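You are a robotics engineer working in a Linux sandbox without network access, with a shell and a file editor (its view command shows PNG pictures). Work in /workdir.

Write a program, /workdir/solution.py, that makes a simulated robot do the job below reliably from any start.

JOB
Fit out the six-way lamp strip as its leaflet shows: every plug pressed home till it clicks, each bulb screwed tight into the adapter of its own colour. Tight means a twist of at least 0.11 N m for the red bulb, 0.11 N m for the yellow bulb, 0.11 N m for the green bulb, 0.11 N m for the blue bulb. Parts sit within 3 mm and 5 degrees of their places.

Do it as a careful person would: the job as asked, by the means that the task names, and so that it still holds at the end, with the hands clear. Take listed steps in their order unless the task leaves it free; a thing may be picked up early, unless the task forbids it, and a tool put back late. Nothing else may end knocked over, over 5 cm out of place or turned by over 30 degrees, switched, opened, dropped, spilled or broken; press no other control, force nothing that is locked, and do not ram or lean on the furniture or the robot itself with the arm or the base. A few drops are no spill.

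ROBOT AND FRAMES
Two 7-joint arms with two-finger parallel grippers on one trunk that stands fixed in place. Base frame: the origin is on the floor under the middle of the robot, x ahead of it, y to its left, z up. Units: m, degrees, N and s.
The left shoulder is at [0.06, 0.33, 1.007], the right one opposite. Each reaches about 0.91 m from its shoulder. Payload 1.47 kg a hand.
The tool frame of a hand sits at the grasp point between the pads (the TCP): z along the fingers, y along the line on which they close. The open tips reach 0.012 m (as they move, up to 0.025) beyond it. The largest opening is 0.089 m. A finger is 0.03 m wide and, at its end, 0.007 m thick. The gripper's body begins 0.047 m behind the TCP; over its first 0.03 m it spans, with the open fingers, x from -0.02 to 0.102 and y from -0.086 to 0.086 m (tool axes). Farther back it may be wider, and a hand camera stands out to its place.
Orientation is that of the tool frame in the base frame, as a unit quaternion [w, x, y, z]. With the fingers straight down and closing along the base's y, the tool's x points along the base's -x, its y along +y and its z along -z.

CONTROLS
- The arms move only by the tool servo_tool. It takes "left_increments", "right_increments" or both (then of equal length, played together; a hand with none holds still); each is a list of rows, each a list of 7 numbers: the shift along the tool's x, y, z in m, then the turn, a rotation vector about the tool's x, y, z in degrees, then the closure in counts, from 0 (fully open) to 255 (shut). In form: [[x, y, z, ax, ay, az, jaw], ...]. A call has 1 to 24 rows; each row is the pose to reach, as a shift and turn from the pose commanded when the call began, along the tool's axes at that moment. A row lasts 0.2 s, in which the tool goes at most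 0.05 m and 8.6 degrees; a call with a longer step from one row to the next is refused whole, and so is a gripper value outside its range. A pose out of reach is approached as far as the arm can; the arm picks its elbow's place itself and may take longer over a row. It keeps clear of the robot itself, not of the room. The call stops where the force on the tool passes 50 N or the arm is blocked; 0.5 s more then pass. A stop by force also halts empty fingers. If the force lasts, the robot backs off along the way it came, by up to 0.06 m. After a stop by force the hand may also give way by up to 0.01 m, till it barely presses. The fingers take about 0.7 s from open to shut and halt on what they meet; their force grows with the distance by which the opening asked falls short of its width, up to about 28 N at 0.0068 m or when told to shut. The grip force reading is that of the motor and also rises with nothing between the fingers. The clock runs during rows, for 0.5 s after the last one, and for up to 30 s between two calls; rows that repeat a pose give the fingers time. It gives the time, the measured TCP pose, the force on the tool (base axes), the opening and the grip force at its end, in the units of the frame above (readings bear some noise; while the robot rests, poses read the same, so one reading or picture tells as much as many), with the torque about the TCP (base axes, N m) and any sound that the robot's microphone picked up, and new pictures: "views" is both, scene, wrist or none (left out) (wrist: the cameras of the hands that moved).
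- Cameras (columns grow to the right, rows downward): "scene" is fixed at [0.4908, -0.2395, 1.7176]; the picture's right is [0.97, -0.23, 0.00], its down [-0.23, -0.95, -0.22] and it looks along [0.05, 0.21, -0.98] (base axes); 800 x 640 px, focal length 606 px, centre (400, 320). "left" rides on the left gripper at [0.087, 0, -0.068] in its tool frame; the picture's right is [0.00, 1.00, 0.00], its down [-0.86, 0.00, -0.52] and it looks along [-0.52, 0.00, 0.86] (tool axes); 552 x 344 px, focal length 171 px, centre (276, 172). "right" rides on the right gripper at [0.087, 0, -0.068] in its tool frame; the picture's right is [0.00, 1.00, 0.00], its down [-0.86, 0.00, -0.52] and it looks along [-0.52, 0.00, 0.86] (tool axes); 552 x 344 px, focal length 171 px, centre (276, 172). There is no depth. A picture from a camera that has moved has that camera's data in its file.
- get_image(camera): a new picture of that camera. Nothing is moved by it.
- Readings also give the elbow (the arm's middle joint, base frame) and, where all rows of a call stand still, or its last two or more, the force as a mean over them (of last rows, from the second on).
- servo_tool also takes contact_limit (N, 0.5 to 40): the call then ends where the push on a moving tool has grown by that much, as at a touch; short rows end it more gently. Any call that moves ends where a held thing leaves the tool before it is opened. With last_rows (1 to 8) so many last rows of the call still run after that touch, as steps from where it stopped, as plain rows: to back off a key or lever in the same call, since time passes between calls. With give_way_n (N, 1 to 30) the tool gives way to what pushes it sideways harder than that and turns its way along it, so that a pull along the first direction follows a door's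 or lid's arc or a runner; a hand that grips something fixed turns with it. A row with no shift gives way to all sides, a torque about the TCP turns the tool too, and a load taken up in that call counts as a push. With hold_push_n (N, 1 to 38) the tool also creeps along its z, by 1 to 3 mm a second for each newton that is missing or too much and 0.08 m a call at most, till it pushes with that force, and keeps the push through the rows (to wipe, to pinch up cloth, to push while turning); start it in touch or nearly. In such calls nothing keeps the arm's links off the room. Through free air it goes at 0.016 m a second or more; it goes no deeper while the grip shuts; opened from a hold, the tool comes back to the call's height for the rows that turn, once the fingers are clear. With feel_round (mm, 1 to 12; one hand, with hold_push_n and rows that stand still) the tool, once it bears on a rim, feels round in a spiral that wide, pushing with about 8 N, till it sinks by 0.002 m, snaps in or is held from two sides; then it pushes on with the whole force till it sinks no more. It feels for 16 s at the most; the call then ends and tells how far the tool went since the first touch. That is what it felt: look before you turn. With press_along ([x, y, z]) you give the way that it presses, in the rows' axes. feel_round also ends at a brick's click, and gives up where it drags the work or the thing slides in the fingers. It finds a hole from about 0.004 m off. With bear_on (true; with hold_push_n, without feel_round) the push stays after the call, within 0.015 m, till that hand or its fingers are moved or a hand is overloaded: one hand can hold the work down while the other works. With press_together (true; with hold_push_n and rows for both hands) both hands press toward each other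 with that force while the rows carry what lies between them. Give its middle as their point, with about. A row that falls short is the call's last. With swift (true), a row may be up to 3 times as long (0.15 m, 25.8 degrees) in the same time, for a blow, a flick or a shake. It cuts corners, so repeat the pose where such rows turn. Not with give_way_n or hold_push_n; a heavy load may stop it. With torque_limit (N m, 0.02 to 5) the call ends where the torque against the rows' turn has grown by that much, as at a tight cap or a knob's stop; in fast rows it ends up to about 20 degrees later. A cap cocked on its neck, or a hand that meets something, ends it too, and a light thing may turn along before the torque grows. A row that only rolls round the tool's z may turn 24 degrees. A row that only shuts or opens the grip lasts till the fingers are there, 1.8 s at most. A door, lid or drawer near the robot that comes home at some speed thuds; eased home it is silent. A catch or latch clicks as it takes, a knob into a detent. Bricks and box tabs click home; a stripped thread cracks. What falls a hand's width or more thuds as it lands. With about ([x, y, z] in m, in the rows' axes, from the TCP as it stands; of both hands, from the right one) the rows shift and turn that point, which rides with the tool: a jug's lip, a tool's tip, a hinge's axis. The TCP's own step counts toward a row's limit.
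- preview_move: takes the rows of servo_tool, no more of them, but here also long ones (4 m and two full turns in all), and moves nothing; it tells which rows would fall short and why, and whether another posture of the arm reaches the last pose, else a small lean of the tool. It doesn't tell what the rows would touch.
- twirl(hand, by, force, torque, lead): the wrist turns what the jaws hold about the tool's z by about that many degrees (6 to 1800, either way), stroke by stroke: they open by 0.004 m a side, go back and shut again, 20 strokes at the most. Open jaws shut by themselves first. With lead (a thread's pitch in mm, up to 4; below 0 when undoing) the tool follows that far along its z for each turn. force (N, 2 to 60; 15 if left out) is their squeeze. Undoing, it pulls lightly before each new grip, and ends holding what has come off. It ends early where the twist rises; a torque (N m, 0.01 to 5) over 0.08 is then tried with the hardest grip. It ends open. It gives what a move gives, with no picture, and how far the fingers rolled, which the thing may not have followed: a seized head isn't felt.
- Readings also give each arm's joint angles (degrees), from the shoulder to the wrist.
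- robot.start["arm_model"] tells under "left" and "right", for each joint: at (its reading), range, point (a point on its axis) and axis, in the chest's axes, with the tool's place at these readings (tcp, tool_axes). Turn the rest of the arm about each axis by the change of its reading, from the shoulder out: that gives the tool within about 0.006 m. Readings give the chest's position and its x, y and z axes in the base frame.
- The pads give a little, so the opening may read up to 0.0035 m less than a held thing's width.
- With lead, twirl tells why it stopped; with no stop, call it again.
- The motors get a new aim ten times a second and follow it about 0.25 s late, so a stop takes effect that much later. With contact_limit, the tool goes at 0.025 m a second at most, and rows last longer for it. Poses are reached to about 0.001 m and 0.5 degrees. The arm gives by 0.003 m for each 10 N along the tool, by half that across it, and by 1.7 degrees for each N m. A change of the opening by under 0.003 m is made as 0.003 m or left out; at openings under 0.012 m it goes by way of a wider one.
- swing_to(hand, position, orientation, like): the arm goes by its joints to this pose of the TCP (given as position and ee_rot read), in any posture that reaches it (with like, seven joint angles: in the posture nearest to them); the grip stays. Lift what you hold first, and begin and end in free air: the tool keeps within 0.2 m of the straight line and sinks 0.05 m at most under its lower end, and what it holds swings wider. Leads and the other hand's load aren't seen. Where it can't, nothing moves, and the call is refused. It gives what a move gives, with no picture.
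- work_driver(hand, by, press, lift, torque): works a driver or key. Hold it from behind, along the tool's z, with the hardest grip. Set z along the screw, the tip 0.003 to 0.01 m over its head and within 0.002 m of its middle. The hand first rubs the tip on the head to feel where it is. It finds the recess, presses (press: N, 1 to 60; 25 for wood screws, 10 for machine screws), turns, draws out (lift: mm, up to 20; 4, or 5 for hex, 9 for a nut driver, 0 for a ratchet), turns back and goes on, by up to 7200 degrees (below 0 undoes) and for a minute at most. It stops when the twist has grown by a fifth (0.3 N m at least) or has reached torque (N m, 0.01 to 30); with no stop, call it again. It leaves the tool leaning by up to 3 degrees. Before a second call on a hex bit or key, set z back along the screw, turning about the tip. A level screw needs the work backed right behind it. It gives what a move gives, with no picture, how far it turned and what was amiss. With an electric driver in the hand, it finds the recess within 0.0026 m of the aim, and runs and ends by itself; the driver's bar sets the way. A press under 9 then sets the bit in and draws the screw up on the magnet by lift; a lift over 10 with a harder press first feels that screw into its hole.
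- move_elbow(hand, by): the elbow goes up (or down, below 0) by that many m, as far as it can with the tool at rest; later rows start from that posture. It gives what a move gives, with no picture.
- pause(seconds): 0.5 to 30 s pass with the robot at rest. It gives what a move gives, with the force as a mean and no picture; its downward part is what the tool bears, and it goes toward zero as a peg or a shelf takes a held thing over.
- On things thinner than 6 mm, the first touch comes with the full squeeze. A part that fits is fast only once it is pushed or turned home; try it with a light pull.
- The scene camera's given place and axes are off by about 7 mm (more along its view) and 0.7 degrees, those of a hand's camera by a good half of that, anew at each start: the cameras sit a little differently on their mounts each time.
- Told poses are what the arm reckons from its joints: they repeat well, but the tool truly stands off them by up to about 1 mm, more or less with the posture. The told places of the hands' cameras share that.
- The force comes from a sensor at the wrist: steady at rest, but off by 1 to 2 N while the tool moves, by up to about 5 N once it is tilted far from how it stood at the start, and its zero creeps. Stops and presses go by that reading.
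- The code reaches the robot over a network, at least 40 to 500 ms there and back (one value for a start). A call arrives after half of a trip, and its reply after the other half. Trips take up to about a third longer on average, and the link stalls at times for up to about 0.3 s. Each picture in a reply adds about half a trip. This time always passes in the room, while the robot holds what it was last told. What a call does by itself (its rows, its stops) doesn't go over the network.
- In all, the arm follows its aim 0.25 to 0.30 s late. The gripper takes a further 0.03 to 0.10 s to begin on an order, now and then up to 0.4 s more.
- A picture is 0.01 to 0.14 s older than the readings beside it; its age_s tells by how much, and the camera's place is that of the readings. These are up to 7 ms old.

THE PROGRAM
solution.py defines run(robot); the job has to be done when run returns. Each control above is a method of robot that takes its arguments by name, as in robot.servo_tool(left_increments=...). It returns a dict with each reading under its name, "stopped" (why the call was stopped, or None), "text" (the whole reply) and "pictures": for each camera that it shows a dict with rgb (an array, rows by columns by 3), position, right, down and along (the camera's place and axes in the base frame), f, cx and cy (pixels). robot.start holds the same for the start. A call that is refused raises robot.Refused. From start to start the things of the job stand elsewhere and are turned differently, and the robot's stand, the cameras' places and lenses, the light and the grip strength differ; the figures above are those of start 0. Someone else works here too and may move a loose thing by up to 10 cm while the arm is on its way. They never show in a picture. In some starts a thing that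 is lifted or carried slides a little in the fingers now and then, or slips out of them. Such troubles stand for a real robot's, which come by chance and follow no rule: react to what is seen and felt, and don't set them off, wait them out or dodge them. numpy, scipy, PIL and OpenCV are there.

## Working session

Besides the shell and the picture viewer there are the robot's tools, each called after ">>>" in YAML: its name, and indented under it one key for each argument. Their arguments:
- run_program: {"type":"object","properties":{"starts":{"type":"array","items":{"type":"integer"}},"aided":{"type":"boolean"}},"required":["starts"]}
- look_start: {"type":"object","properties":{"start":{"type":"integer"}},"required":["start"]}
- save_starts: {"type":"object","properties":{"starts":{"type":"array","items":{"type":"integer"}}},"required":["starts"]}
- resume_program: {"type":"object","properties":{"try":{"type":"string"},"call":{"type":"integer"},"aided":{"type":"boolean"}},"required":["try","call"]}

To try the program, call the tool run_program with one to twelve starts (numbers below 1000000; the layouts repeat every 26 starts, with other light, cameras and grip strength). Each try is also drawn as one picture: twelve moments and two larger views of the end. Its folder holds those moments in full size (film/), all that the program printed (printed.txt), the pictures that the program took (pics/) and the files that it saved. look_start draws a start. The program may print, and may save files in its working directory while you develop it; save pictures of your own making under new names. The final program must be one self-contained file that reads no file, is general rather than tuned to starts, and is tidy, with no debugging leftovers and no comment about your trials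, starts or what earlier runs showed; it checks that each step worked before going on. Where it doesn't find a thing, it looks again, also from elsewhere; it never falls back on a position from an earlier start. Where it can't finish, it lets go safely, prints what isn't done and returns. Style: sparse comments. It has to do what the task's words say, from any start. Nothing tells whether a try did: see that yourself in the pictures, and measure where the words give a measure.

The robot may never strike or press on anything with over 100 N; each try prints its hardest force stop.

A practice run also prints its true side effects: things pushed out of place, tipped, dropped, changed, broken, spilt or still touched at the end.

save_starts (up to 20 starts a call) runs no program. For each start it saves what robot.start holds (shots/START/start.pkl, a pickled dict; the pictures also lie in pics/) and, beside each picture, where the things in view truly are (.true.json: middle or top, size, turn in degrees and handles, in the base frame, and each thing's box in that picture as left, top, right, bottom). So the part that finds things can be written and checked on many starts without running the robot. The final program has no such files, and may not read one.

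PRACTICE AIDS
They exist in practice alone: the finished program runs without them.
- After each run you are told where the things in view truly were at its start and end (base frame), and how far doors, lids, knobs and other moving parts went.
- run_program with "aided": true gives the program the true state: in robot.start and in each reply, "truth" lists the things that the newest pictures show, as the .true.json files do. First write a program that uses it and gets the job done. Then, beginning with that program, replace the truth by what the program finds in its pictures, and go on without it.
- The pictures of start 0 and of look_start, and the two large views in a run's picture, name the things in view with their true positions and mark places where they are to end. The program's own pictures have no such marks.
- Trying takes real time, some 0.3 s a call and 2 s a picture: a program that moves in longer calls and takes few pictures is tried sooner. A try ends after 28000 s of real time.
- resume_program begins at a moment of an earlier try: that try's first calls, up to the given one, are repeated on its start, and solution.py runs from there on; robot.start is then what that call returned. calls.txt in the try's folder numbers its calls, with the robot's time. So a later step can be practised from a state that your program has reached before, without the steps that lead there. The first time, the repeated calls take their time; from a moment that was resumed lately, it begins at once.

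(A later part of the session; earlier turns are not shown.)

```bash
cd /workdir && cat src/c_vision.py src/d_parts.py
```

```text
# ---------------------------------------------------------------- vision

# Per colour: the mix of r, g, b that tells it, and the share of brightness from which it counts.
COLOURS = {"red": ((1, -0.8, -0.2), 0.34, 0.50), "yellow": ((0.5, 0.5, -1), 0.36, 0.48),
           "green": ((-0.6, 1, -0.4), 0.14, 0.27), "blue": ((-0.4, -0.6, 1), 0.24, 0.36),
           "lilac": ((1.5, -3, 1.5), 0.04, 0.09)}
DARK = np.full(3, -1 / 3)
MOUNT_SPREAD = np.array([0.003, 0.003, 0.005, 0.006, 0.006, 0.006])
ARM_SPREAD = np.array([0.0005] * 3 + [0.0012] * 3)
# Outline of a wide open finger as its hand's camera sees it: from, to, outward (tool frame, mm).
FINGER_EDGES = np.array([[(-12, 44.7, 10.9), (11, 44.7, 10.9), (0, -1, 1)],
                         [(-14.9, 44.7, -18), (-14.9, 44.7, 8), (-1, -1, 0)],
                         [(14.3, 47.5, 11.4), (14.3, 50, 11.4), (1, 0, 1)],
                         [(15.2, 51.8, 3), (15.2, 51.8, 10), (1, 1, 0)]])


def ramp(x, low, high):
    return np.clip((x - low) / (high - low), 0, 1)


class View:
    def __init__(self, picture, camera, mount=np.zeros(6), to_tool=None, gap=0.0):
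        axes = np.c_[picture["right"], picture["down"], picture["along"]]
        self.told = Pose(picture["position"], Rotation.from_matrix(axes).as_matrix())
        self.camera, self.tool, self.gap = camera, to_tool and self.told @ to_tool, gap
        self.screens = gripper_boxes(self.tool, gap, with_camera=False) if to_tool else []
        self.place(mount)
        self.f, self.middle = picture["f"], np.array([picture["cx"], picture["cy"]]) - 0.5
        rgb = cv2.GaussianBlur(np.asarray(picture["rgb"], np.float32), (0, 0), 0.6)
        high, low = rgb.max(2), rgb.min(2)
        grey = rgb[(high > 70) & (high < 245) & (high - low < 0.25 * high)]
        light = grey[np.argsort(grey[:, 1])[len(grey) * 3 // 5:]]
        self.rgb = rgb * (175 / np.median(light, 0) if len(grey) > 500 else 1)
        self.glare = ramp(low, 225, 245)
        self.masks = {}

    def place(self, mount, arm_error=np.zeros(6)):
        """Set the camera's true pose. drift takes poses as the arm reckons them to true ones."""
        self.pose = self.told.nudged(mount + arm_error)
        self.drift = self.pose @ self.told.nudged(mount).inverse()

    def project(self, points):
        c = self.pose.local(points)
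        return self.middle + self.f * c[..., :2] / np.maximum(c[..., 2:], 1e-3)

    def cast(self, pixels, height):
        rays = np.insert((np.asarray(pixels) - self.middle) / self.f, 2, 1, -1) @ self.pose.R.T
        return self.pose.p + rays * (height - self.pose.p[2]) / np.minimum(rays[..., 2:], -1e-3)

    def sample(self, image, pixels):
        flat = pixels.reshape(-1, 2).T[::-1]
        planes = image.reshape(*image.shape[:2], -1)
        values = [map_coordinates(planes[..., k], flat, order=1) for k in range(planes.shape[2])]
        return np.stack(values, -1).reshape(pixels.shape[:-1] + image.shape[2:])

    def mask(self, name):
        if name not in self.masks:
            r, g, b = cv2.GaussianBlur(self.rgb, (0, 0), 0.6).transpose(2, 0, 1)
            high, low = np.maximum(np.maximum(r, g), b), np.minimum(np.minimum(r, g), b)
            plain = 1 - ramp((high - low) / (high + 25), 0.14, 0.26)
            if name == "wood":
                m = ramp(np.minimum(r - g, g - b) / (high + 10), 0.05, 0.10) * (1 - self.mask("yellow"))
            elif name == "dark":
                m = plain * (1 - ramp(high, 75, 115))
            elif name == "pale":
                m = plain * ramp(high, 130, 200)
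            else:
                lead = {"red": r - np.maximum(g, b), "yellow": np.minimum(r, g) - b, "green": g - np.maximum(r, b),
                        "blue": b - np.maximum(r, g), "lilac": np.minimum(r, b) - g}[name]
                m = ramp(lead / (high + 10), *COLOURS[name][1:]) * ramp(high, 40, 65)
            self.masks[name] = m.astype(np.float32)
        return self.masks[name]

    def sees(self, points, solids=(), margin=3):
        pixels = self.project(points)
        seen = (pixels > margin).all(-1) & (pixels < 2 * self.middle - margin).all(-1)
        rays = unit(self.pose.p - points)
        for solid, slack in [(s, -0.7 * MM) for s in solids] + [(s, 1.5 * MM) for s in self.screens]:
            reach = dot(solid.centre - points, rays)
            miss = np.linalg.norm(points + np.maximum(reach, 0)[:, None] * rays - solid.centre, axis=1)
            near = np.flatnonzero(seen & (miss < solid.size))
            if len(near):
                limit = np.linalg.norm(self.pose.p - points[near], axis=1) - 0.035
                step = np.maximum(reach[near] - solid.size, 2 * MM)
                for _ in range(24):
                    d = solid.distance(points[near] + np.minimum(step, limit)[:, None] * rays[near])
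                    seen[near[d < slack]] = False
                    step += np.maximum(d - slack, 1.5 * MM)
        return seen

    def edges(self, points, normals, cues, reach):
        """Look across each expected edge. Gives pixels per metre of shift, the offset found, and whether found."""
        flat = (normals @ self.pose.R)[:, :2]
        length = np.linalg.norm(flat, axis=1, keepdims=True)
        gain = normals * self.f / (self.pose.local(points)[:, 2:] * length)
        steps = np.arange(-np.ceil(reach) - 1, np.ceil(reach) + 1.1, 0.5)
        colours = self.sample(self.rgb, self.project(points)[:, None] + steps[:, None] * (flat / length)[:, None])
        fall, steps = colours[:, :-3] - colours[:, 3:], steps[:-3] + 0.75
        strength = np.where(cues.any(1)[:, None], dot(fall, cues[:, None]), np.abs(fall).mean(2))
        a, b, c = strength[:, :-2], strength[:, 1:-1], strength[:, 2:]
        peaks = np.where((b >= a) & (b > c), b, 0)
        k = (peaks / (1 + (steps[1:-1] / reach) ** 2)).argmax(1)
        a, b, c, peak = (s[np.arange(len(k)), k] for s in (a, b, c, peaks))
        offset = steps[k + 1] + 0.25 * (a - c) / np.minimum(a - 2 * b + c, -1e-6)
        return gain, offset, peak > 9

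    def plan(self, name, frame, half, step):
        """A mask as it would look from straight above, on the plane of a level frame."""
        x, y = np.meshgrid(*(np.arange(-h, h + step / 2, step) for h in half))
        pixels = self.project(frame.at(np.stack([x, y, 0 * x], -1))).astype(np.float32)
        return cv2.remap(self.mask(name), pixels, None, cv2.INTER_LINEAR)


def twist_rows(points, gain, frame):
    """How offsets change as the points shift and turn with a frame, in its own axes."""
    return np.c_[gain @ frame.R, np.cross(points - frame.p, gain) @ frame.R]


def robust_solve(rows, offsets, prior_rows, prior_offsets, scale, noise=1.0):
    x = np.zeros(rows.shape[1])
    for k in range(6):
        weight = 1 / (1 + ((offsets - rows @ x) / (scale * max(1, 3 - k))) ** 2) / noise ** 2
        x = np.linalg.solve(rows.T @ (rows * weight[:, None]) + prior_rows.T @ prior_rows,
                            rows.T @ (weight * offsets) + prior_rows.T @ prior_offsets)
    return x


def bench_edges(view, bench, parts, reach):
    points, tangents, out, which = bench.edges()
    rays = view.pose.p - points
    normals = unit(np.cross(tangents, rays))
    normals *= np.sign(dot(normals, out))[:, None]
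    depth = np.maximum(bench.strip.p[2] - points[:, 2], 0) * which
    at_rim = bench.strip.local(points + rays * (depth / rays[:, 2])[:, None])
    in_well = np.linalg.norm(at_rim[:, None] - SOCKETS, axis=2).min(1) < SOCKET_RADIUS - 1.5 * MM
    seen = view.sees(points, parts, reach + 3) & (in_well | (depth < MM)) & (unit(rays)[:, 2] > 0.45)
    points, which = points[seen], which[seen]
    gain, offset, found = view.edges(points, normals[seen], np.tile(DARK, (len(points), 1)), reach)
    return points[found], gain[found], offset[found], which[found]


def finger_edges(view, reach):
    tool, t = view.drift @ view.tool, np.linspace(0, 1, 7)[:, None]
    first, last, out = (np.concatenate([e, e * [1, -1, 1]]) for e in FINGER_EDGES.transpose(1, 0, 2))
    points = tool.at((first[:, None] + t * (last - first)[:, None]).reshape(-1, 3) * MM)
    tangents, out = (np.repeat(v @ tool.R.T, len(t), 0) for v in (last - first, out))
    normals = unit(np.cross(tangents, view.pose.p - points))
    normals *= np.sign(dot(normals, out))[:, None]
    gain, offset, found = view.edges(points, normals, np.tile(DARK, (len(points), 1)), reach)
    return points[found], gain[found], offset[found]


def well_contrast(view, centres, radius):
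    """For each row of centres, how much darker the picture is within the radius than just outside."""
    ring, light = heading(np.arange(12) * 30), view.rgb.mean(2)
    dim, bright = (view.sample(light, view.project(centres[:, :, None] + (radius + by) * ring)) for by in (-0.004, 0.004))
    return np.clip(bright - dim, -40, 40).mean((1, 2))


def shift_bench(views, bench):
    """Slide a roughly known bench to where its holes and sockets show best."""
    across = np.arange(-0.06, 0.061, 0.004)
    shifts = grid(across, across, np.arange(-0.04, 0.041, 0.008))
    score = sum(well_contrast(view, shifts[:, None] + centres, radius) for view in views for centres, radius in
                ((bench.rack.at(HOLES), HOLE_RADIUS), (bench.strip.at(SOCKETS), SOCKET_RADIUS)))
    return Bench(*(frame.shifted(shifts[score.argmax()]) for frame in (bench.rack, bench.strip)))


def find_bench(view):
    """The rack as a wooden oblong and the strip as a row of wells beside it, or None."""
    step, best = 0.004, (0, None)
    blobs = cv2.morphologyEx((view.mask("wood") > 0.5).astype(np.uint8), cv2.MORPH_OPEN, np.ones((7, 7)))
    outlines = sorted(cv2.findContours(blobs, cv2.RETR_EXTERNAL, cv2.CHAIN_APPROX_SIMPLE)[0], key=cv2.contourArea)
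    for outline in outlines[-2:]:
        rough = view.pose.p[2] - 1.0
        (x, y), (w, h), yaw = cv2.minAreaRect(view.cast(outline[:, 0], rough)[:, :2].astype(np.float32))
        spot, yaw = np.array([x, y, rough]), yaw + 90 * (h > w)
        for scale in 2 * RACK_HALF[0] / max(w, h) * np.arange(0.9, 1.25, 0.02):
            for by in np.arange(-8, 8.1, 1):
                frame = level(*(view.pose.p + scale * (spot - view.pose.p)), yaw + by)
                wood = view.plan("wood", frame, RACK_HALF + 0.1, step) - 0.5
                stencil = np.pad(np.ones(np.rint(2 * RACK_HALF[::-1] / step).astype(int)), 4, constant_values=-1)
                _, score, _, at = cv2.minMaxLoc(cv2.matchTemplate(wood, stencil.astype(np.float32), cv2.TM_CCORR))
                if score > best[0]:
                    shift = (np.array(at) + (np.array(stencil.shape[::-1]) - 1) / 2) * step - RACK_HALF - 0.1
                    best = (score, frame @ Pose(np.r_[shift, 0]))
    if best[1] is None:
        return None
    rack, best = best[1], (0, None)
    shifts = grid(np.arange(-0.08, 0.08, 0.003), np.arange(0.12, 0.26, 0.003), [STRIP_HEIGHT - RACK_HEIGHT])
    for flip in (0, 180):
        frame = rack @ level(0, 0, 0, flip)
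        for by in np.arange(-6, 6.1, 1.5):
            score = well_contrast(view, frame.at(shifts[:, None] + SOCKETS @ turn(EZ, by).T), SOCKET_RADIUS)
            if score.max() > best[0]:
                best = (score.max(), Bench(frame, frame @ level(*shifts[score.argmax()], by)))
    if best[0] < 22:
        return None
    return fit_bench([view], best[1], {view.camera: np.zeros(6)}, reaches=(5, 4, 3, 2, 2), free="bench")[0]


def fit_bench(views, bench, mounts, parts=(), reaches=(9, 7, 5, 3, 2, 1.5, 1.5), free="bench, mounts, arm"):
    """Fit the bench, the cameras' mounting errors and the arm's error in each view to rims and fingers."""
    cameras = sorted({v.camera for v in views})
    held = np.full(6, 1e-6)
    spread = [np.full(8, 1.0 if "bench" in free else 1e-6)]
    spread += [MOUNT_SPREAD * (2 if c == "scene" else 1) if "mounts" in free else held for c in cameras]
    spread = np.concatenate(spread + [ARM_SPREAD if "arm" in free and v.tool else held for v in views])
    state = np.zeros(len(spread))
    state[8:8 + 6 * len(cameras)] = np.concatenate([mounts[c] for c in cameras])
    expected = state * (spread < 1e-5)
    frames = [bench.rack, bench.strip]
    for reach in reaches:
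        rows, offsets = [], []
        for i, view in enumerate(views):
            mount, own = 8 + 6 * cameras.index(view.camera), 8 + 6 * (len(cameras) + i)
            view.place(state[mount:mount + 6], state[own:own + 6])
            points, gain, offset, which = bench_edges(view, Bench(*frames), parts, reach)
            block = np.zeros((len(points), len(state)))
            for k, frame in enumerate(frames):
                block[:, 4 * k:4 * k + 4] = twist_rows(points, gain, frame)[:, [0, 1, 2, 5]] * (which == k)[:, None]
            block[:, mount:mount + 6] = block[:, own:own + 6] = -twist_rows(points, gain, view.pose)
            rows.append(block)
            offsets.append(offset)
            view.matches = int((np.abs(offset) < 0.7).sum())
            if view.gap > 0.088 and "mounts" in free:
                points, gain, offset = finger_edges(view, reach)
                rows.append(np.zeros((len(points), len(state))))
                rows[-1][:, mount:mount + 6] = -twist_rows(points, gain, view.pose)
                offsets.append(offset)
        same_table = np.zeros(len(state))
        same_table[[2, 6]] = -1, 1
        misfit = STRIP_HEIGHT - RACK_HEIGHT - (frames[1].p[2] - frames[0].p[2])
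        x = robust_solve(np.vstack(rows), np.concatenate(offsets), np.vstack([np.diag(1 / spread), same_table / 3e-4]),
                         np.r_[(expected - state) / spread, misfit / 3e-4], max(0.4, reach / 4))
        frames = [f @ level(*x[4 * k:4 * k + 3], np.degrees(x[4 * k + 3])) for k, f in enumerate(frames)]
        state[8:] += x[8:]
    return Bench(*frames), {**mounts, **{c: state[8 + 6 * k:14 + 6 * k] for k, c in enumerate(cameras)}}
def stencil(view, part):
    """The part as it would show: masks of its colour, its foot and a margin round the colour, and their corner."""
    shape = part.shape
    pixels = view.project(part.pose.at(shape.points[:, ::2]))
    scale = view.f / max(view.pose.local(part.centre)[2], 0.02)
    margin = int(np.ceil(0.004 * scale))
    corner = np.floor(pixels.min((0, 1))).astype(int) - margin - 1
    size = np.ceil(pixels.max((0, 1))).astype(int) + margin + 2 - corner
    if size.max() > 400:
        return None
    eye = part.pose.local(view.pose.p)
    canvas = np.zeros(size[::-1], np.uint8)
    faces = [i for i, paint in enumerate(shape.paints) if paint != "bore"]
    for i in sorted(faces, key=lambda i: -abs(shape.corners[i:i + 2, 0].mean() - eye[2])):
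        hull = cv2.convexHull(np.rint(8 * (pixels[shape.face == i].reshape(-1, 2) - corner)).astype(np.int32))
        cv2.fillConvexPoly(canvas, hull, 1 if shape.paints[i] == "colour" else 2, shift=3)
    if part.kind == "adapter" and eye[2] > shape.top:
        mouth = pixels[shape.ring_paint == "bore"][0]
        cv2.fillConvexPoly(canvas, np.rint(8 * (mouth - corner)).astype(np.int32), 3, shift=3)
    colour = canvas == 1
    disc = cv2.getStructuringElement(cv2.MORPH_ELLIPSE, (2 * margin + 1,) * 2)
    around = (cv2.dilate(colour.astype(np.uint8), disc) > 0) & ~colour
    if part.colour == "yellow":
        around &= canvas != 3
    return colour, canvas == 2, around, corner


def cutout(image, corner, size):
    return cv2.warpAffine(image, np.float32([[1, 0, -corner[0]], [0, 1, -corner[1]]]), tuple(map(int, size)),
                          flags=cv2.INTER_NEAREST)


def likeness(view, part, slide=0.0):
    """How well the picture shows the part (1 at best), and its pose after sliding it level by up to slide."""
    drawn = stencil(view, part)
    if drawn is None or drawn[0].sum() < 20:
        return -1.0, part.pose
    colour, foot, around, corner = drawn
    reach = int(round(slide * view.f / view.pose.local(part.centre)[2]))
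    window = (corner - reach, np.array(colour.shape[::-1]) + 2 * reach)
    tint, body = (cutout(view.mask(name), *window) for name in (part.colour, part.shape.paints[2 * (part.kind == "bulb")]))
    share = {"night light": 0.4, "adapter": 0.25, "bulb": 0.0}[part.kind] * min(1, 3 * foot.sum() / colour.sum())
    weights = (1 - share) * (1.5 * colour / colour.sum() - 0.8 * around / around.sum())
    score = cv2.matchTemplate(tint, weights.astype(np.float32), cv2.TM_CCORR) - 0.5 * (1 - share)
    if part.colour == "lilac":
        glare = np.minimum(cutout(view.glare, *window), 1 - tint)
        score += cv2.matchTemplate(glare, (0.6 * (1 - share) * colour / colour.sum()).astype(np.float32), cv2.TM_CCORR)
    if share:
        score += cv2.matchTemplate(body, (share * foot / foot.sum()).astype(np.float32), cv2.TM_CCORR)
    _, best, _, at = cv2.minMaxLoc(score)
    spot = view.cast(view.project(part.centre) + np.array(at) - reach, part.centre[2])
    return best, part.pose.shifted(spot - part.centre)


def part_edges(view, part, solids, reach):
    points, normals, paints = part.shape.outline(part.pose.local(view.pose.p))
    points, normals = part.pose.at(points), normals @ part.pose.R.T
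    seen = view.sees(points, [part, *solids], reach + 2) & (paints != "bore")
    cues = np.where((paints == "colour")[:, None], COLOURS[part.colour][0], 0)
    gain, offset, found = view.edges(points[seen], normals[seen], cues[seen], reach)
    return points[seen], gain, offset, found, paints[seen]


def fit_part(views, part, spread, solids=(), reaches=(4, 3, 2, 1.5), axes=None):
    """Fit a part to its edges. spread: how far it may shift and turn about its grip point, along axes."""
    start = pivot = Pose(part.centre, np.eye(3) if axes is None else axes)
    inside, spread = pivot.inverse() @ part.pose, np.array(spread, float)
    state = np.zeros(6)
    for reach in reaches:
        fitted = part.moved(pivot @ inside)
        points, gain, offset, found, paints = (
            np.concatenate(a) for a in zip(*(part_edges(v, fitted, solids, reach) for v in views)))
        if found.sum() < 12:
            break
        rows = twist_rows(points[found], gain[found], Pose(pivot.p, start.R))
        noise = np.where(paints[found] == "colour", 1.0, 1.6)
        state += robust_solve(rows, offset[found], np.diag(1 / spread), -state / spread, max(0.5, reach / 4), noise)
        pivot = start.nudged(state)
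    fitted = part.moved(pivot @ inside)
    fitted.score = (found & (np.abs(offset) < 1)).sum() / max(len(found), 30)
    return fitted


def laid(part, centre, yaw):
    axis = unit(heading(yaw) + (0.21 * EZ if part.kind == "bulb" else 0))
    return part.moved(along(centre - part.shape.grip * axis, axis, np.cross(EZ, axis)))


def candidates(view, part, bench, solids, sites, near=None):
    """Likely places of a part in a picture, best first: lying on table, rack or strip, or standing at a site."""
    shape, guesses, solids = part.shape, [], [*bench.fixtures(), *solids]

    def possible(spot):
        x, y, _ = bench.rack.local(spot)
        return (abs(x) < 0.42 and -0.16 < y < 0.27 and (near is None or np.linalg.norm((spot - near)[:2]) < 0.05)
                and min(s.distance(spot) for s in solids) > 0.006)

    depth = cv2.distanceTransform((view.mask(part.colour) > 0.5).astype(np.uint8), cv2.DIST_L2, 5)
    for _ in range(14):
        _, inner, _, pixel = cv2.minMaxLoc(depth)
        scale = view.f / max(view.pose.local(view.cast(pixel, bench.table + shape.radius))[2], 0.02)
        cv2.circle(depth, pixel, int(min(max(1.6 * inner, 0.028 * scale), 200)), 0, -1)
        if inner < 2 or inner / scale < (0.003 if part.colour == "lilac" else 0.011):
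            continue
        for floor, holder in ((bench.table, None), (bench.rack.p[2], solids[0]), (bench.strip.p[2], solids[1])):
            spot = view.cast(pixel, floor + shape.radius)
            if (possible(spot) and (not holder or holder.distance(spot) < shape.radius + MM)
                    and view.sees(spot[None] + shape.radius * EZ, solids)[0]):
                back = 0.015 if part.kind == "night light" else 0
                tries = [likeness(view, laid(part, spot - back * heading(yaw), yaw), 0.014) for yaw in range(0, 360, 15)]
                scores = np.array([t[0] for t in tries])
                peaks = (scores >= np.roll(scores, 1)) & (scores > np.roll(scores, -1))
                guesses += [tries[i] for i in np.flatnonzero(peaks & (scores > max(0.3, scores.max() - 0.2)))]
    guesses += [likeness(view, part.moved(site), 0.002) for site in sites if possible(site.at(shape.grip * EZ))]
    found = []
    for score, pose in sorted(guesses, key=lambda g: -g[0])[:8]:
        if score > 0.3:
            found.append(refine([view], part.moved(pose), solids))
    return sorted(found, key=lambda p: -p.score)


def refine(views, part, solids):
    """Fit a resting part to several pictures and judge how well they bear it out."""
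    axis = EZ if part.upright else laid(part, part.centre, bearing(part.pose.z)).pose.z
    rested = part.moved(along(part.centre - part.shape.grip * axis, axis, part.pose.R[:, 0]))
    shift, yaw = ([0.004, 0.004, 0.0002], 1e-4) if part.upright else ([0.02, 0.02, 0.002], 0.5)
    rested = fit_part(views, rested, [*shift, 0.012, 0.012, yaw], solids)
    leaning = fit_part(views, part, [0.01, 0.01, 0.01, 0.2, 0.2, yaw], solids, (6, 4, 3, 2, 1.5)) if rested.score < 0.6 else rested
    part = leaning if leaning.score > rested.score + 0.15 else rested
    looks = [likeness(view, part)[0] for view in views if in_sight(view, part, solids) > 0.5]
    part.score = 0.65 * np.mean(looks or [0.3]) + 0.35 * part.score
    return part


def is_there(view, part, solids):
    return likeness(view, part)[0] > 0.3 or fit_part([view], part, [1e-4] * 6, solids, reaches=(1.5,)).score > 0.33


def fit_load(view, load):
    """A held part as the picture shows it, in the tool frame. It may have slid or swivelled between the pads."""
    tool = view.drift @ view.tool
    wobble = 0.03 if load.kind == "bulb" else 0.004

    def shifted(x, z, by):
        pose = about(load.centre, EY, by) @ load.pose
        return load.moved(tool @ pose.shifted(np.array([x, 0, z])))

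    def judge(guess):
        return 0.5 * max(likeness(view, guess)[0], 0) - 5 * np.linalg.norm(tool.local(guess.centre) - load.centre)

    def fit(guess, swivel=0.08):
        found = fit_part([view], guess, [0.003, 0.0003, 0.003, wobble, swivel, wobble], (), (8, 6, 4, 3, 2, 1.5), tool.R)
        found.rank = found.score + judge(found)
        return found

    best = fit(shifted(0, 0, 0), 0.02)
    if best.score < 0.55 or load.kind == "bulb":
        slides = [0] if best.score > 0.55 else np.arange(-0.024, 0.025, 0.006)
        pad = tool.at(grid([-0.012, 0, 0.012], [view.gap / 2], tip_reach(view.gap) - np.arange(0, 0.03, 0.006)))
        guesses = [shifted(*change) for change in grid(slides, slides, np.arange(-84, 85, 12))]
        guesses = sorted((g for g in guesses if g.distance(pad).min() < 0.002), key=judge)
        other = max(map(fit, [best, *guesses[-6:]]), key=lambda found: found.rank)
        best = other if other.rank > best.rank + (0.06 if load.kind == "bulb" else 0.15) else best
    best.pose = tool.inverse() @ best.pose
    return best


def in_sight(view, part, solids):
    """The share of the part's coloured side that nothing hides from the camera."""
    rings = part.shape.ring_paint == "colour"
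    points, normals = (a[rings][:, ::4].reshape(-1, 3) for a in (part.shape.points, part.shape.normals))
    facing = dot(normals, part.pose.local(view.pose.p) - points) > 0
    return view.sees(part.pose.at(points[facing]), solids).sum() / max(facing.sum(), 1)


def pin_turn(views, part, solids=()):
    """Turn a plug's pose so that its x runs from pin to pin; also gives how clearly the pins show."""
    turns = np.arange(0, 180, 3.0)
    heights = -np.linspace(0.15, 0.85, 6) * PIN_LENGTH
    spots = (PIN_SPREAD * np.array([1, -1])[:, None, None] * heading(turns)[:, None, None] + heights[:, None] * EZ)
    points = part.pose.at(spots.reshape(-1, 3))
    total, count = np.zeros(len(turns)), np.zeros(len(turns))
    for view in views:
        across = unit(np.cross(part.pose.z, view.pose.p - points))
        light = view.sample(view.rgb, view.project(points[:, None] + np.arange(-4, 4.1)[:, None] * MM * across[:, None]))
        light = light.min(2)
        core, left, right = light[:, 3:6].mean(1), light[:, :2].mean(1), light[:, 7:].mean(1)
        ridge = np.maximum(core - np.maximum(left, right), 0.5 * (np.minimum(left, right) - core))
        seen = view.sees(points, [part, *solids]).reshape(len(turns), -1)
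        total += (np.tanh(np.maximum(ridge, 0) / 40).reshape(len(turns), -1) * seen).sum(1)
        count += seen.sum(1)
    score = total / (count + 4)
    best = score.argmax()
    near = np.abs(wrap(turns - turns[best], 180)) < 25
    weight = np.maximum(score - 0.75 * score[best], 0) * near + 1e-9 * near
    angle = turns[best] + (weight @ wrap(turns - turns[best], 180)) / weight.sum()
    return part.pose @ level(0, 0, 0, angle), score[best] - score[~near].max()
```

```bash
cd /workdir && cat src/e_arm.py src/f_hand.py src/g_plan.py
```

```text
# ---------------------------------------------------------------- arms

# Balls round the links at zero angles: the joint they follow, ahead of and above the shoulder, radius.
LINK_BALLS = np.array([(0, 0, -0.2, 0.065), (0, 0, -0.1, 0.065), (0, 0, 0, 0.075), (2, 0, 0.1, 0.065),
                       (2, 0, 0.2, 0.06), (3, 0.05, 0.29, 0.075), (4, -0.01, 0.36, 0.055), (4, -0.025, 0.44, 0.05),
                       (5, -0.025, 0.52, 0.055), (5, -0.025, 0.61, 0.07), (6, -0.1, 0.62, 0.05),
                       (6, -0.1, 0.68, 0.047), (7, -0.1, 0.76, 0.06), (7, -0.1, 0.84, 0.055), (7, -0.19, 0.8, 0.035)])
ARM_BALLS = 12


class Chain:
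    """The kinematics of one arm, for many postures at once."""

    def __init__(self, start, hand):
        model = start["arm_model"][hand]
        chest = Pose(start["chest position"], np.transpose(start["chest axes"]))
        self.at = np.radians(model["at"])
        self.low, self.high = np.radians(model["range"]).T
        self.pivots, self.axes = chest.at(model["point"]), unit(model["axis"]) @ chest.R.T
        self.end = chest @ Pose(model["tcp"], Rotation.from_matrix(np.transpose(model["tool_axes"])).as_matrix())
        self.crosses = np.cross(np.eye(3), self.axes[:, None])
        self.shoulder, self.random = self.pivots[1], np.random.default_rng(0)
        self.owners, self.radii = LINK_BALLS[:, 0].astype(int), LINK_BALLS[:, 3]
        R, t = (a[0, self.owners] for a in self.links(np.zeros((1, 7))))
        self.centres = np.einsum("kij,ki->kj", R, self.shoulder + LINK_BALLS[:, 1:3] @ [EX, EZ] - t)

    def links(self, q):
        R, t = np.zeros((len(q), 8, 3, 3)), np.zeros((len(q), 8, 3))
        R[:, 0] = np.eye(3)
        for i, (K, pivot) in enumerate(zip(self.crosses, self.pivots)):
            by = (q[:, i] - self.at[i])[:, None, None]
            R[:, i + 1] = R[:, i] @ (np.eye(3) + np.sin(by) * K + (1 - np.cos(by)) * (K @ K))
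            t[:, i + 1] = t[:, i] + (R[:, i] - R[:, i + 1]) @ pivot
        return R, t

    def tool(self, q):
        """Place, axes and Jacobian of the tool. A shift of 0.25 m counts like a turn of one radian."""
        R, t = self.links(q)
        p = R[:, 7] @ self.end.p + t[:, 7]
        axes, pivots = (np.einsum("nkij,kj->nki", R[:, :7], v) for v in (self.axes, self.pivots))
        return p, R[:, 7] @ self.end.R, np.concatenate([4 * np.cross(axes, p[:, None] - pivots - t[:, :7]), axes], 2)

    def balls(self, q):
        R, t = (a[:, self.owners] for a in self.links(q))
        return np.einsum("nkij,kj->nki", R, self.centres) + t

    def solve(self, p, R, q, rounds=30):
        """Postures near q that reach p and, unless it is None, R; and which of them do."""
        for _ in range(rounds):
            at, axes, J = self.tool(q)
            error = 4 * (p - at)
            if R is not None:
                M = R @ axes.transpose(0, 2, 1)
                sine = (M[:, [2, 0, 1], [1, 2, 0]] - M[:, [1, 2, 0], [2, 0, 1]]) / 2
                angle = np.arctan2(np.linalg.norm(sine, axis=1), (np.trace(M, axis1=1, axis2=2) - 1) / 2)
                error = np.c_[error, unit(sine) * angle[:, None]]
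            J = J[..., :error.shape[1]]
            step = (J @ np.linalg.solve(J.transpose(0, 2, 1) @ J + 0.002 * np.eye(J.shape[2]), error[..., None]))[..., 0]
            q = np.clip(q + step / np.maximum(1, np.abs(step).max(1, keepdims=True) / 0.5),
                        self.low + 0.1, self.high - 0.1)
        return q, np.linalg.norm(error, axis=1) < 0.003

    def room(self, q, solids):
        """How far the links stay from the solids, and the hand and wrist from the arm's own root."""
        balls = self.balls(q)
        own = np.linalg.norm(balls[:, 9:, None] - balls[:, None, :5], axis=3) - self.radii[9:, None] - self.radii[:5]
        return np.minimum(own.min((1, 2)) - 0.018, clearance(balls[:, 3:ARM_BALLS], self.radii[3:ARM_BALLS], solids, 0.03))

    def strain(self, q):
        """A cost for postures near the joints' ends, near a singularity, or with the elbow swung out."""
        slack = np.minimum(q - self.low, self.high - q)
        ease = np.linalg.svd(self.tool(q)[2], compute_uv=False)[:, -1]
        return (12 * (np.maximum(0.5 - slack, 0) ** 2).sum(1) + 60 * np.maximum(0.3 - ease, 0) ** 2
                + 0.4 * q[:, 2] ** 2)

    def postures(self, stations, near, solids, seeds=12):
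        """For stations (hover pose, working pose, further poses): postures at the hover pose and their costs."""
        hover, work, *further = ([np.repeat([getattr(pose, k) for pose in poses], seeds, 0) for k in "pR"]
                                 for poses in zip(*stations))
        out = work[0] - self.shoulder
        q = self.random.uniform([-0.5, -0.2, -0.7, 1, -2.6, -1, -2.7], [0.5, 0.8, 0.7, 2.2, 2.6, 1.8, 2.7], (len(out), 7))
        q[:, 0] += np.arctan2(out[:, 1], out[:, 0]) * np.sign(self.axes[0, 2])
        q[1::2, 4] /= 4
        q[::seeds] = near
        q, fine = self.solve(*work, q, 25)
        cost, room = self.strain(q), self.room(q, solids)
        for p, R in (*further, hover):
            moved, reached = self.solve(p, R, q, 8)
            fine &= reached
            change = np.abs(moved - q).max(1) - np.linalg.norm(R - work[1], axis=(1, 2))
            cost = np.maximum(cost, self.strain(moved) + 3 * np.maximum(change - 0.5, 0))
            room = np.minimum(room, self.room(moved, solids))
        cost = np.where(fine & (room > 0.004), cost + 2 * shortfall(room, 0.025), np.inf)
        return moved.reshape(-1, seeds, 7), cost.reshape(-1, seeds)

    def passable(self, first, last, body, solids, margin, ceiling, stride):
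        q = np.linspace(first, last, 3 + int(np.abs(last - first).max() / 0.06))
        p, R, _ = self.tool(q)
        stray = np.linalg.norm(np.cross(p - p[0], unit(p[-1] - p[0])), axis=1).max()
        return (np.abs(last - first).max() < stride and stray < (0.15 if np.isinf(ceiling) else 0.05)
                and p[:, 2].max() < ceiling and p[:, 2].min() > p[[0, -1], 2].min() - 0.035
                and self.room(q, solids).min() > min(0.004, self.room(q[:1], solids)[0] - 0.002)
                and body.room(p, R, solids, 0.02).min() > margin)

    def route(self, first, last, body, solids, keep_low, stride=np.inf, least_rise=0.0):
        """Postures to swing through from first to last, as few and as low as can be, or None."""
        p, R, _ = self.tool(np.array([first, last]))
        room = body.room(p, R, solids, 0.02).min()
        margin = min(0.012, room - 0.3 * abs(room) - 0.1 * MM)
        count = 3 + int(max(np.abs(last - first).max() / 0.45, np.linalg.norm(p[1] - p[0]) / 0.1))
        out = (p - self.shoulder) * [1, 1, 0]
        bow = np.linspace(*np.linalg.norm(out, axis=1), count)[:, None] * heading(np.linspace(*map(bearing, out), count))
        for rise, bend in product(least_rise + np.array([0, 0.03, 0.06, 0.1, 0.16, 0.24, 0.32]), (0.3, 1, -0.4)):
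            line = (1 - bend) * np.linspace(*p, count) + bend * (self.shoulder + bow)
            line[:, 2] = np.maximum(np.linspace(*p[:, 2], count), p[:, 2].min() + rise)
            ends = self.solve(line[[0, -1]], R, np.array([first, last]), 12)[0]
            path = np.vstack([first, self.solve(line, None, np.linspace(*ends, count), 12)[0], last])
            ceiling, hops = line[:, 2].max() + 0.04 if keep_low else np.inf, [0]
            while hops[-1] is not None and hops[-1] < len(path) - 1:
                hops.append(next((k for k in range(len(path) - 1, hops[-1], -1) if self.passable(
                    path[hops[-1]], path[k], body, solids, margin, ceiling, stride)), None))
            if hops[-1] is not None:
                return path[hops[1:]]
        return None


def effort(first, last):
    change = np.abs(last - first)
    return 0.15 * change.max(-1) + 0.05 * change.sum(-1) + 0.25 * change[..., 4]
class Setback(Exception):
    """A step did not work; the job looks again and goes on."""


class NoWay(Setback):
    pass


class Hand:
    def __init__(self, robot, name, readings):
        self.robot, self.name, self.readings = robot, name, readings
        self.chain = Chain(robot.start, name)
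        self.aim, self.jaw = self.pose, self.counts(self.gap)
        self.lens = self.pose.inverse() @ View(robot.start["pictures"][name], name).told
        self.part = self.load = None
        self.parked = self.pressing = False

    def read(self, what):
        return np.array(self.readings[f"{self.name}_{what}"])

    @property
    def pose(self):
        return Pose(self.read("position"), Rotation.from_quat(np.roll(self.read("ee_rot"), -1)).as_matrix())

    @property
    def q(self):
        return np.radians(self.read("joint angles"))

    @property
    def gap(self):
        return float(self.read("finger_gap"))

    @staticmethod
    def counts(gap):
        return float(np.clip(255 * (1 - gap / FULL_GAP), 0, 255))

    def call(self, control, goal=None, **arguments):
        """Run a control. True if it ran to its end and, given a goal, came there."""
        try:
            reply = getattr(self.robot, control)(**arguments)
        except self.robot.Refused as refusal:
            raise NoWay(f"a move was refused: {refusal}") from None
        self.readings.update(reply)
        arrived = not reply["stopped"] and (goal is None or np.linalg.norm(self.pose.p - goal.p) < 0.005)
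        self.aim = goal if arrived and goal else self.pose
        return arrived

    def follow(self, poses, **options):
        self.ease()
        steps = [self.aim.inverse() @ pose for pose in poses]
        rows = [[*s.p, *Rotation.from_matrix(s.R).as_rotvec(degrees=True), self.jaw] for s in steps]
        return self.call("servo_tool", poses[-1], views="none",
                         **{f"{self.name}_increments": np.array(rows).tolist()}, **options)

    def move(self, goal, step=0.03, **options):
        self.ease()
        shift, twist = goal.p - self.aim.p, Rotation.from_matrix(goal.R @ self.aim.R.T).as_rotvec()
        count = int(min(24, 1 + max(np.linalg.norm(shift) / step, np.linalg.norm(twist) / 0.13)))
        return self.follow([Pose(self.aim.p + t * shift, spin(t * twist) @ self.aim.R)
                            for t in np.arange(1, count + 1) / count], **options)

    def press(self, force, angles, **options):
        """Push along the load's axis while turning it clockwise about that axis."""
        down = -self.load.pose.z
        rows = [[0, 0, 0, *(down * a), self.jaw] for a in angles]
        self.pressing = self.call("servo_tool", views="none", about=self.load.centre.tolist(), hold_push_n=force,
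                                  press_along=down.tolist(), **{f"{self.name}_increments": np.array(rows).tolist()},
                                  **options)
        return self.pressing

    def ease(self):
        """Take back a push, which else lingers in the commanded pose."""
        if self.pressing:
            self.press(1, [0] * (4 + int(np.linalg.norm(self.read("force")) / 4)), give_way_n=1)
            self.pressing = False

    def twist(self):
        """The torque with which the load resists a clockwise turn about its axis."""
        axis, lever = self.pose.R @ self.load.pose.z, self.pose.R @ self.load.centre
        return axis @ (self.read("wrist_torque") - np.cross(lever, self.read("force")))

    def heard(self, sound):
        return any(line.startswith("heard") and sound in line for line in self.readings["text"].splitlines())

    def rise(self, by):
        self.ease()
        return self.move(self.aim.shifted(by * EZ), 0.02)

    def set_gap(self, gap):
        self.ease()
        if abs(self.counts(gap) - self.jaw) > 1:
            self.jaw = self.counts(gap)
            self.follow([self.aim])

    def swing(self, q):
        p, R, _ = self.chain.tool(q[None])
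        self.ease()
        self.parked = False
        if not self.call("swing_to", Pose(p[0], R[0]), hand=self.name, position=p[0].tolist(),
                         orientation=np.roll(Rotation.from_matrix(R[0]).as_quat(), 1).tolist(),
                         like=np.degrees(q).tolist()):
            raise Setback("the arm was held up")

    def look(self, mount):
        picture = self.robot.get_image(camera=self.name)["pictures"][self.name]
        return View(picture, self.name, mount, self.lens.inverse(), self.gap)
# ---------------------------------------------------------------- planning

# A slant is the angle between the fingers and the part's axis; below zero the camera is on the foot's side.
TOP_SLANTS = (0, 12, -12, 24, -24, 36, -36)
SIDE_SLANTS = (58, 66, 74, 50, 82, -50, -66, -78)
STEM_SLANTS = (-66, -58, -74, -82, -50)
ANY_SLANTS = (90, -90, 78, -78, 102, -102, 66, -66, 114, -114, 54, -54, 126, -126)
APPROACH, LIFT, HOVER, ENOUGH_ROOM = 0.05, 0.04, 0.011, 0.006


def loose_gap(part):
    return 2 * part.shape.radius + 0.007


def room_at(body, tools, solids, advances):
    p, R = np.array([t.p for t in tools]), np.array([t.R for t in tools])
    return np.min([body.room(p + by * R[:, :, 2], R, solids, ENOUGH_ROOM) for by in advances], 0)


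def holds(part, slants):
    """Ways to hold a part: its pose in the tool frame, and a cost."""
    shape, tip = part.shape, tip_reach(2 * part.shape.radius)
    for slant in slants:
        axis = turn(EY, -slant) @ -EZ
        for k, height in enumerate(shape.holds):
            for depth, risk in ((0.0105, 0), (0.0065, 0.4), (0.003, 1.6)):
                cost = 0.25 * k + risk + 0.008 * abs(abs(slant) - abs(slants[0]))
                yield along((tip - depth) * EZ - height * axis, axis, EY), cost


def grasps(part, inside, solids):
    """Clear tool poses that give this hold: (cost, tool, opening, roll about the part's axis)."""
    frame = part.pose if part.upright else along(part.pose.p, part.pose.z, np.cross(EZ, part.pose.z))
    tools = {roll: frame @ level(0, 0, 0, roll) @ inside.inverse() for roll in range(0, 360, 15 if part.upright else 10)}
    tools = {roll: tool for roll, tool in tools.items() if tool.z[2] < -0.6 and abs(tool.R[2, 1]) < 0.66}
    best = {}
    for play in (0.006, 0.004, 0.0025) if tools else ():
        opening = 2 * (part.shape.radius + play)
        growth = tip_reach(2 * part.shape.radius) - tip_reach(opening)
        room = np.minimum(room_at(gripper(opening), tools.values(), solids, (growth, -0.02)), play)
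        for (roll, tool), r in zip(tools.items(), room):
            cost = 4 * shortfall(r, ENOUGH_ROOM) + 1.5 * tool.R[2, 1] ** 2
            if r > 0.0005 and cost < best.get(roll, [np.inf])[0]:
                best[roll] = (cost, tool, opening, roll)
    return sorted(best.values(), key=lambda g: g[0])


class Goal:
    """Places for a part. depth: how far it goes in; keyed: it fits only as given or half a turn on;
    sweep: how far it has to turn there, either way."""

    def __init__(self, sites, slants, depth, keyed=False, sweep=0):
        self.sites, self.slants, self.depth, self.keyed, self.sweep = sites, slants, depth, keyed, sweep

    def seats(self, part, inside, solids):
        """Clear tool poses that put the part there: (cost, tool, the part's pose, its roll)."""
        body, seats = gripper(loose_gap(part), fine=False), []
        for site in self.sites:
            ways = [(site @ level(0, 0, 0, roll), roll) for roll in range(0, 360, 15)]
            ways = [(pose @ inside.inverse(), pose, roll) for pose, roll in ways]
            if site.z[2] < 0.9:
                ways = [min(ways, key=lambda w: w[0].z[2])]
            room = room_at(body, [w[0] for w in ways], solids, [0])
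            room = np.min([np.roll(room, k) for k in range(-(self.sweep // 15), self.sweep // 15 + 1)], 0)
            seats += [(3 * shortfall(r, ENOUGH_ROOM), *way) for r, way in zip(room, ways) if r > 0.0005]
        return seats

    def station(self, tool, site):
        """The hover pose, then the poses that the arm has to reach."""
        return [tool.shifted((self.depth + HOVER) * EZ), tool] + [about(site.p, site.z, k * self.sweep) @ tool
                                                        for k in (-1, 1) if self.sweep]


def within_reach(hand, options, count):
    """The best few options, judged also by how far out the wrist is."""
    spans = [np.linalg.norm(o[1].at(-0.247 * EZ) - hand.chain.shoulder) for o in options]
    ranked = sorted((o[0] + 12 * max(span - 0.62, 0.36 - span, 0) + 0.3 * o[1].z[:2] @ unit(hand.chain.shoulder - o[1].p)[:2], k)
                    for k, (o, span) in enumerate(zip(options, spans)) if 0.2 < span < 0.725)
    return [options[k] for _, k in ranked[:count]]


class Plan:
    def __init__(self, cost, hand, part, tool, opening, posture, goal):
        self.cost, self.hand, self.part, self.goal = cost, hand, part, goal
        self.tool, self.opening, self.posture = tool, opening, posture


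def plan_move(part, goal, hands, solids, luck):
    """The cheapest way to take a part that also lets the same hand put it at the goal, or None."""
    ways = []
    for inside, cost in holds(part, goal.slants):
        picks = grasps(part, inside, solids)
        if picks:
            ways.append((cost + picks[0][0] + luck(), cost, inside, picks))
    best = None
    for least, cost, inside, picks in sorted(ways, key=lambda w: w[0]):
        if best and best.cost < least + 0.8:
            break
        seats = goal.seats(part, inside, solids)
        for hand in hands:
            near_seats, near_picks = within_reach(hand, seats, 16), within_reach(hand, picks, 24 if part.upright else 3)
            if not (near_seats and near_picks):
                continue
            q_pick, pick_cost = hand.chain.postures([(g[1] @ Pose(-APPROACH * EZ), g[1]) for g in near_picks], hand.q, solids)
            q_seat, seat_cost = hand.chain.postures([goal.station(*s[1:3]) for s in near_seats], hand.q, solids)
            pick_cost += np.array([[g[0] + luck()] for g in near_picks]) + 0.3 * effort(hand.q, q_pick)
            seat_cost += np.array([[s[0]] for s in near_seats])
            carry = np.array([[np.linalg.norm(g[1].p - s[1].p) + (np.inf if goal.keyed and (g[3] - s[3]) % 180 else 0)
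                               for s in near_seats] for g in near_picks])
            total = pick_cost + (seat_cost + carry[:, None, :, None] + effort(q_pick[:, :, None, None], q_seat)).min((2, 3))
            i, k = np.unravel_index(total.argmin(), total.shape)
            whole = total[i, k] + least - picks[0][0] + 0.5 * hand.parked
            if whole < (best.cost if best else np.inf):
                best = Plan(whole, hand, part, *near_picks[i][1:3], q_pick[i, k], goal)
    return best


def plan_turning(part, hands, solids, luck):
    """The best grip from above for turning a part to and fro where it stands, or None."""
    ways = [(cost + 40 / sweep + luck(), sweep, inside) for inside, cost in holds(part, TOP_SLANTS)
            for sweep in (75, 45, 30, 15)]
    best = None
    for least, sweep, inside in sorted(ways, key=lambda w: w[0]):
        if best and best.cost < least + 0.8:
            break
        goal = Goal([part.pose], TOP_SLANTS, 0, sweep=sweep)
        seats = goal.seats(part, inside, solids)
        for hand in hands:
            if near := within_reach(hand, seats, 16):
                stations = [[s[1] @ Pose(-APPROACH * EZ), *goal.station(*s[1:3])[1:]] for s in near]
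                q, cost = hand.chain.postures(stations, hand.q, solids)
                cost += least + np.array([[s[0]] for s in near]) + 0.3 * effort(hand.q, q) + 0.5 * hand.parked
                i, k = np.unravel_index(cost.argmin(), cost.shape)
                if cost[i, k] < (best.cost if best else np.inf):
                    best = Plan(cost[i, k], hand, part, near[i][1], loose_gap(part), q[i, k], goal)
    return best
```

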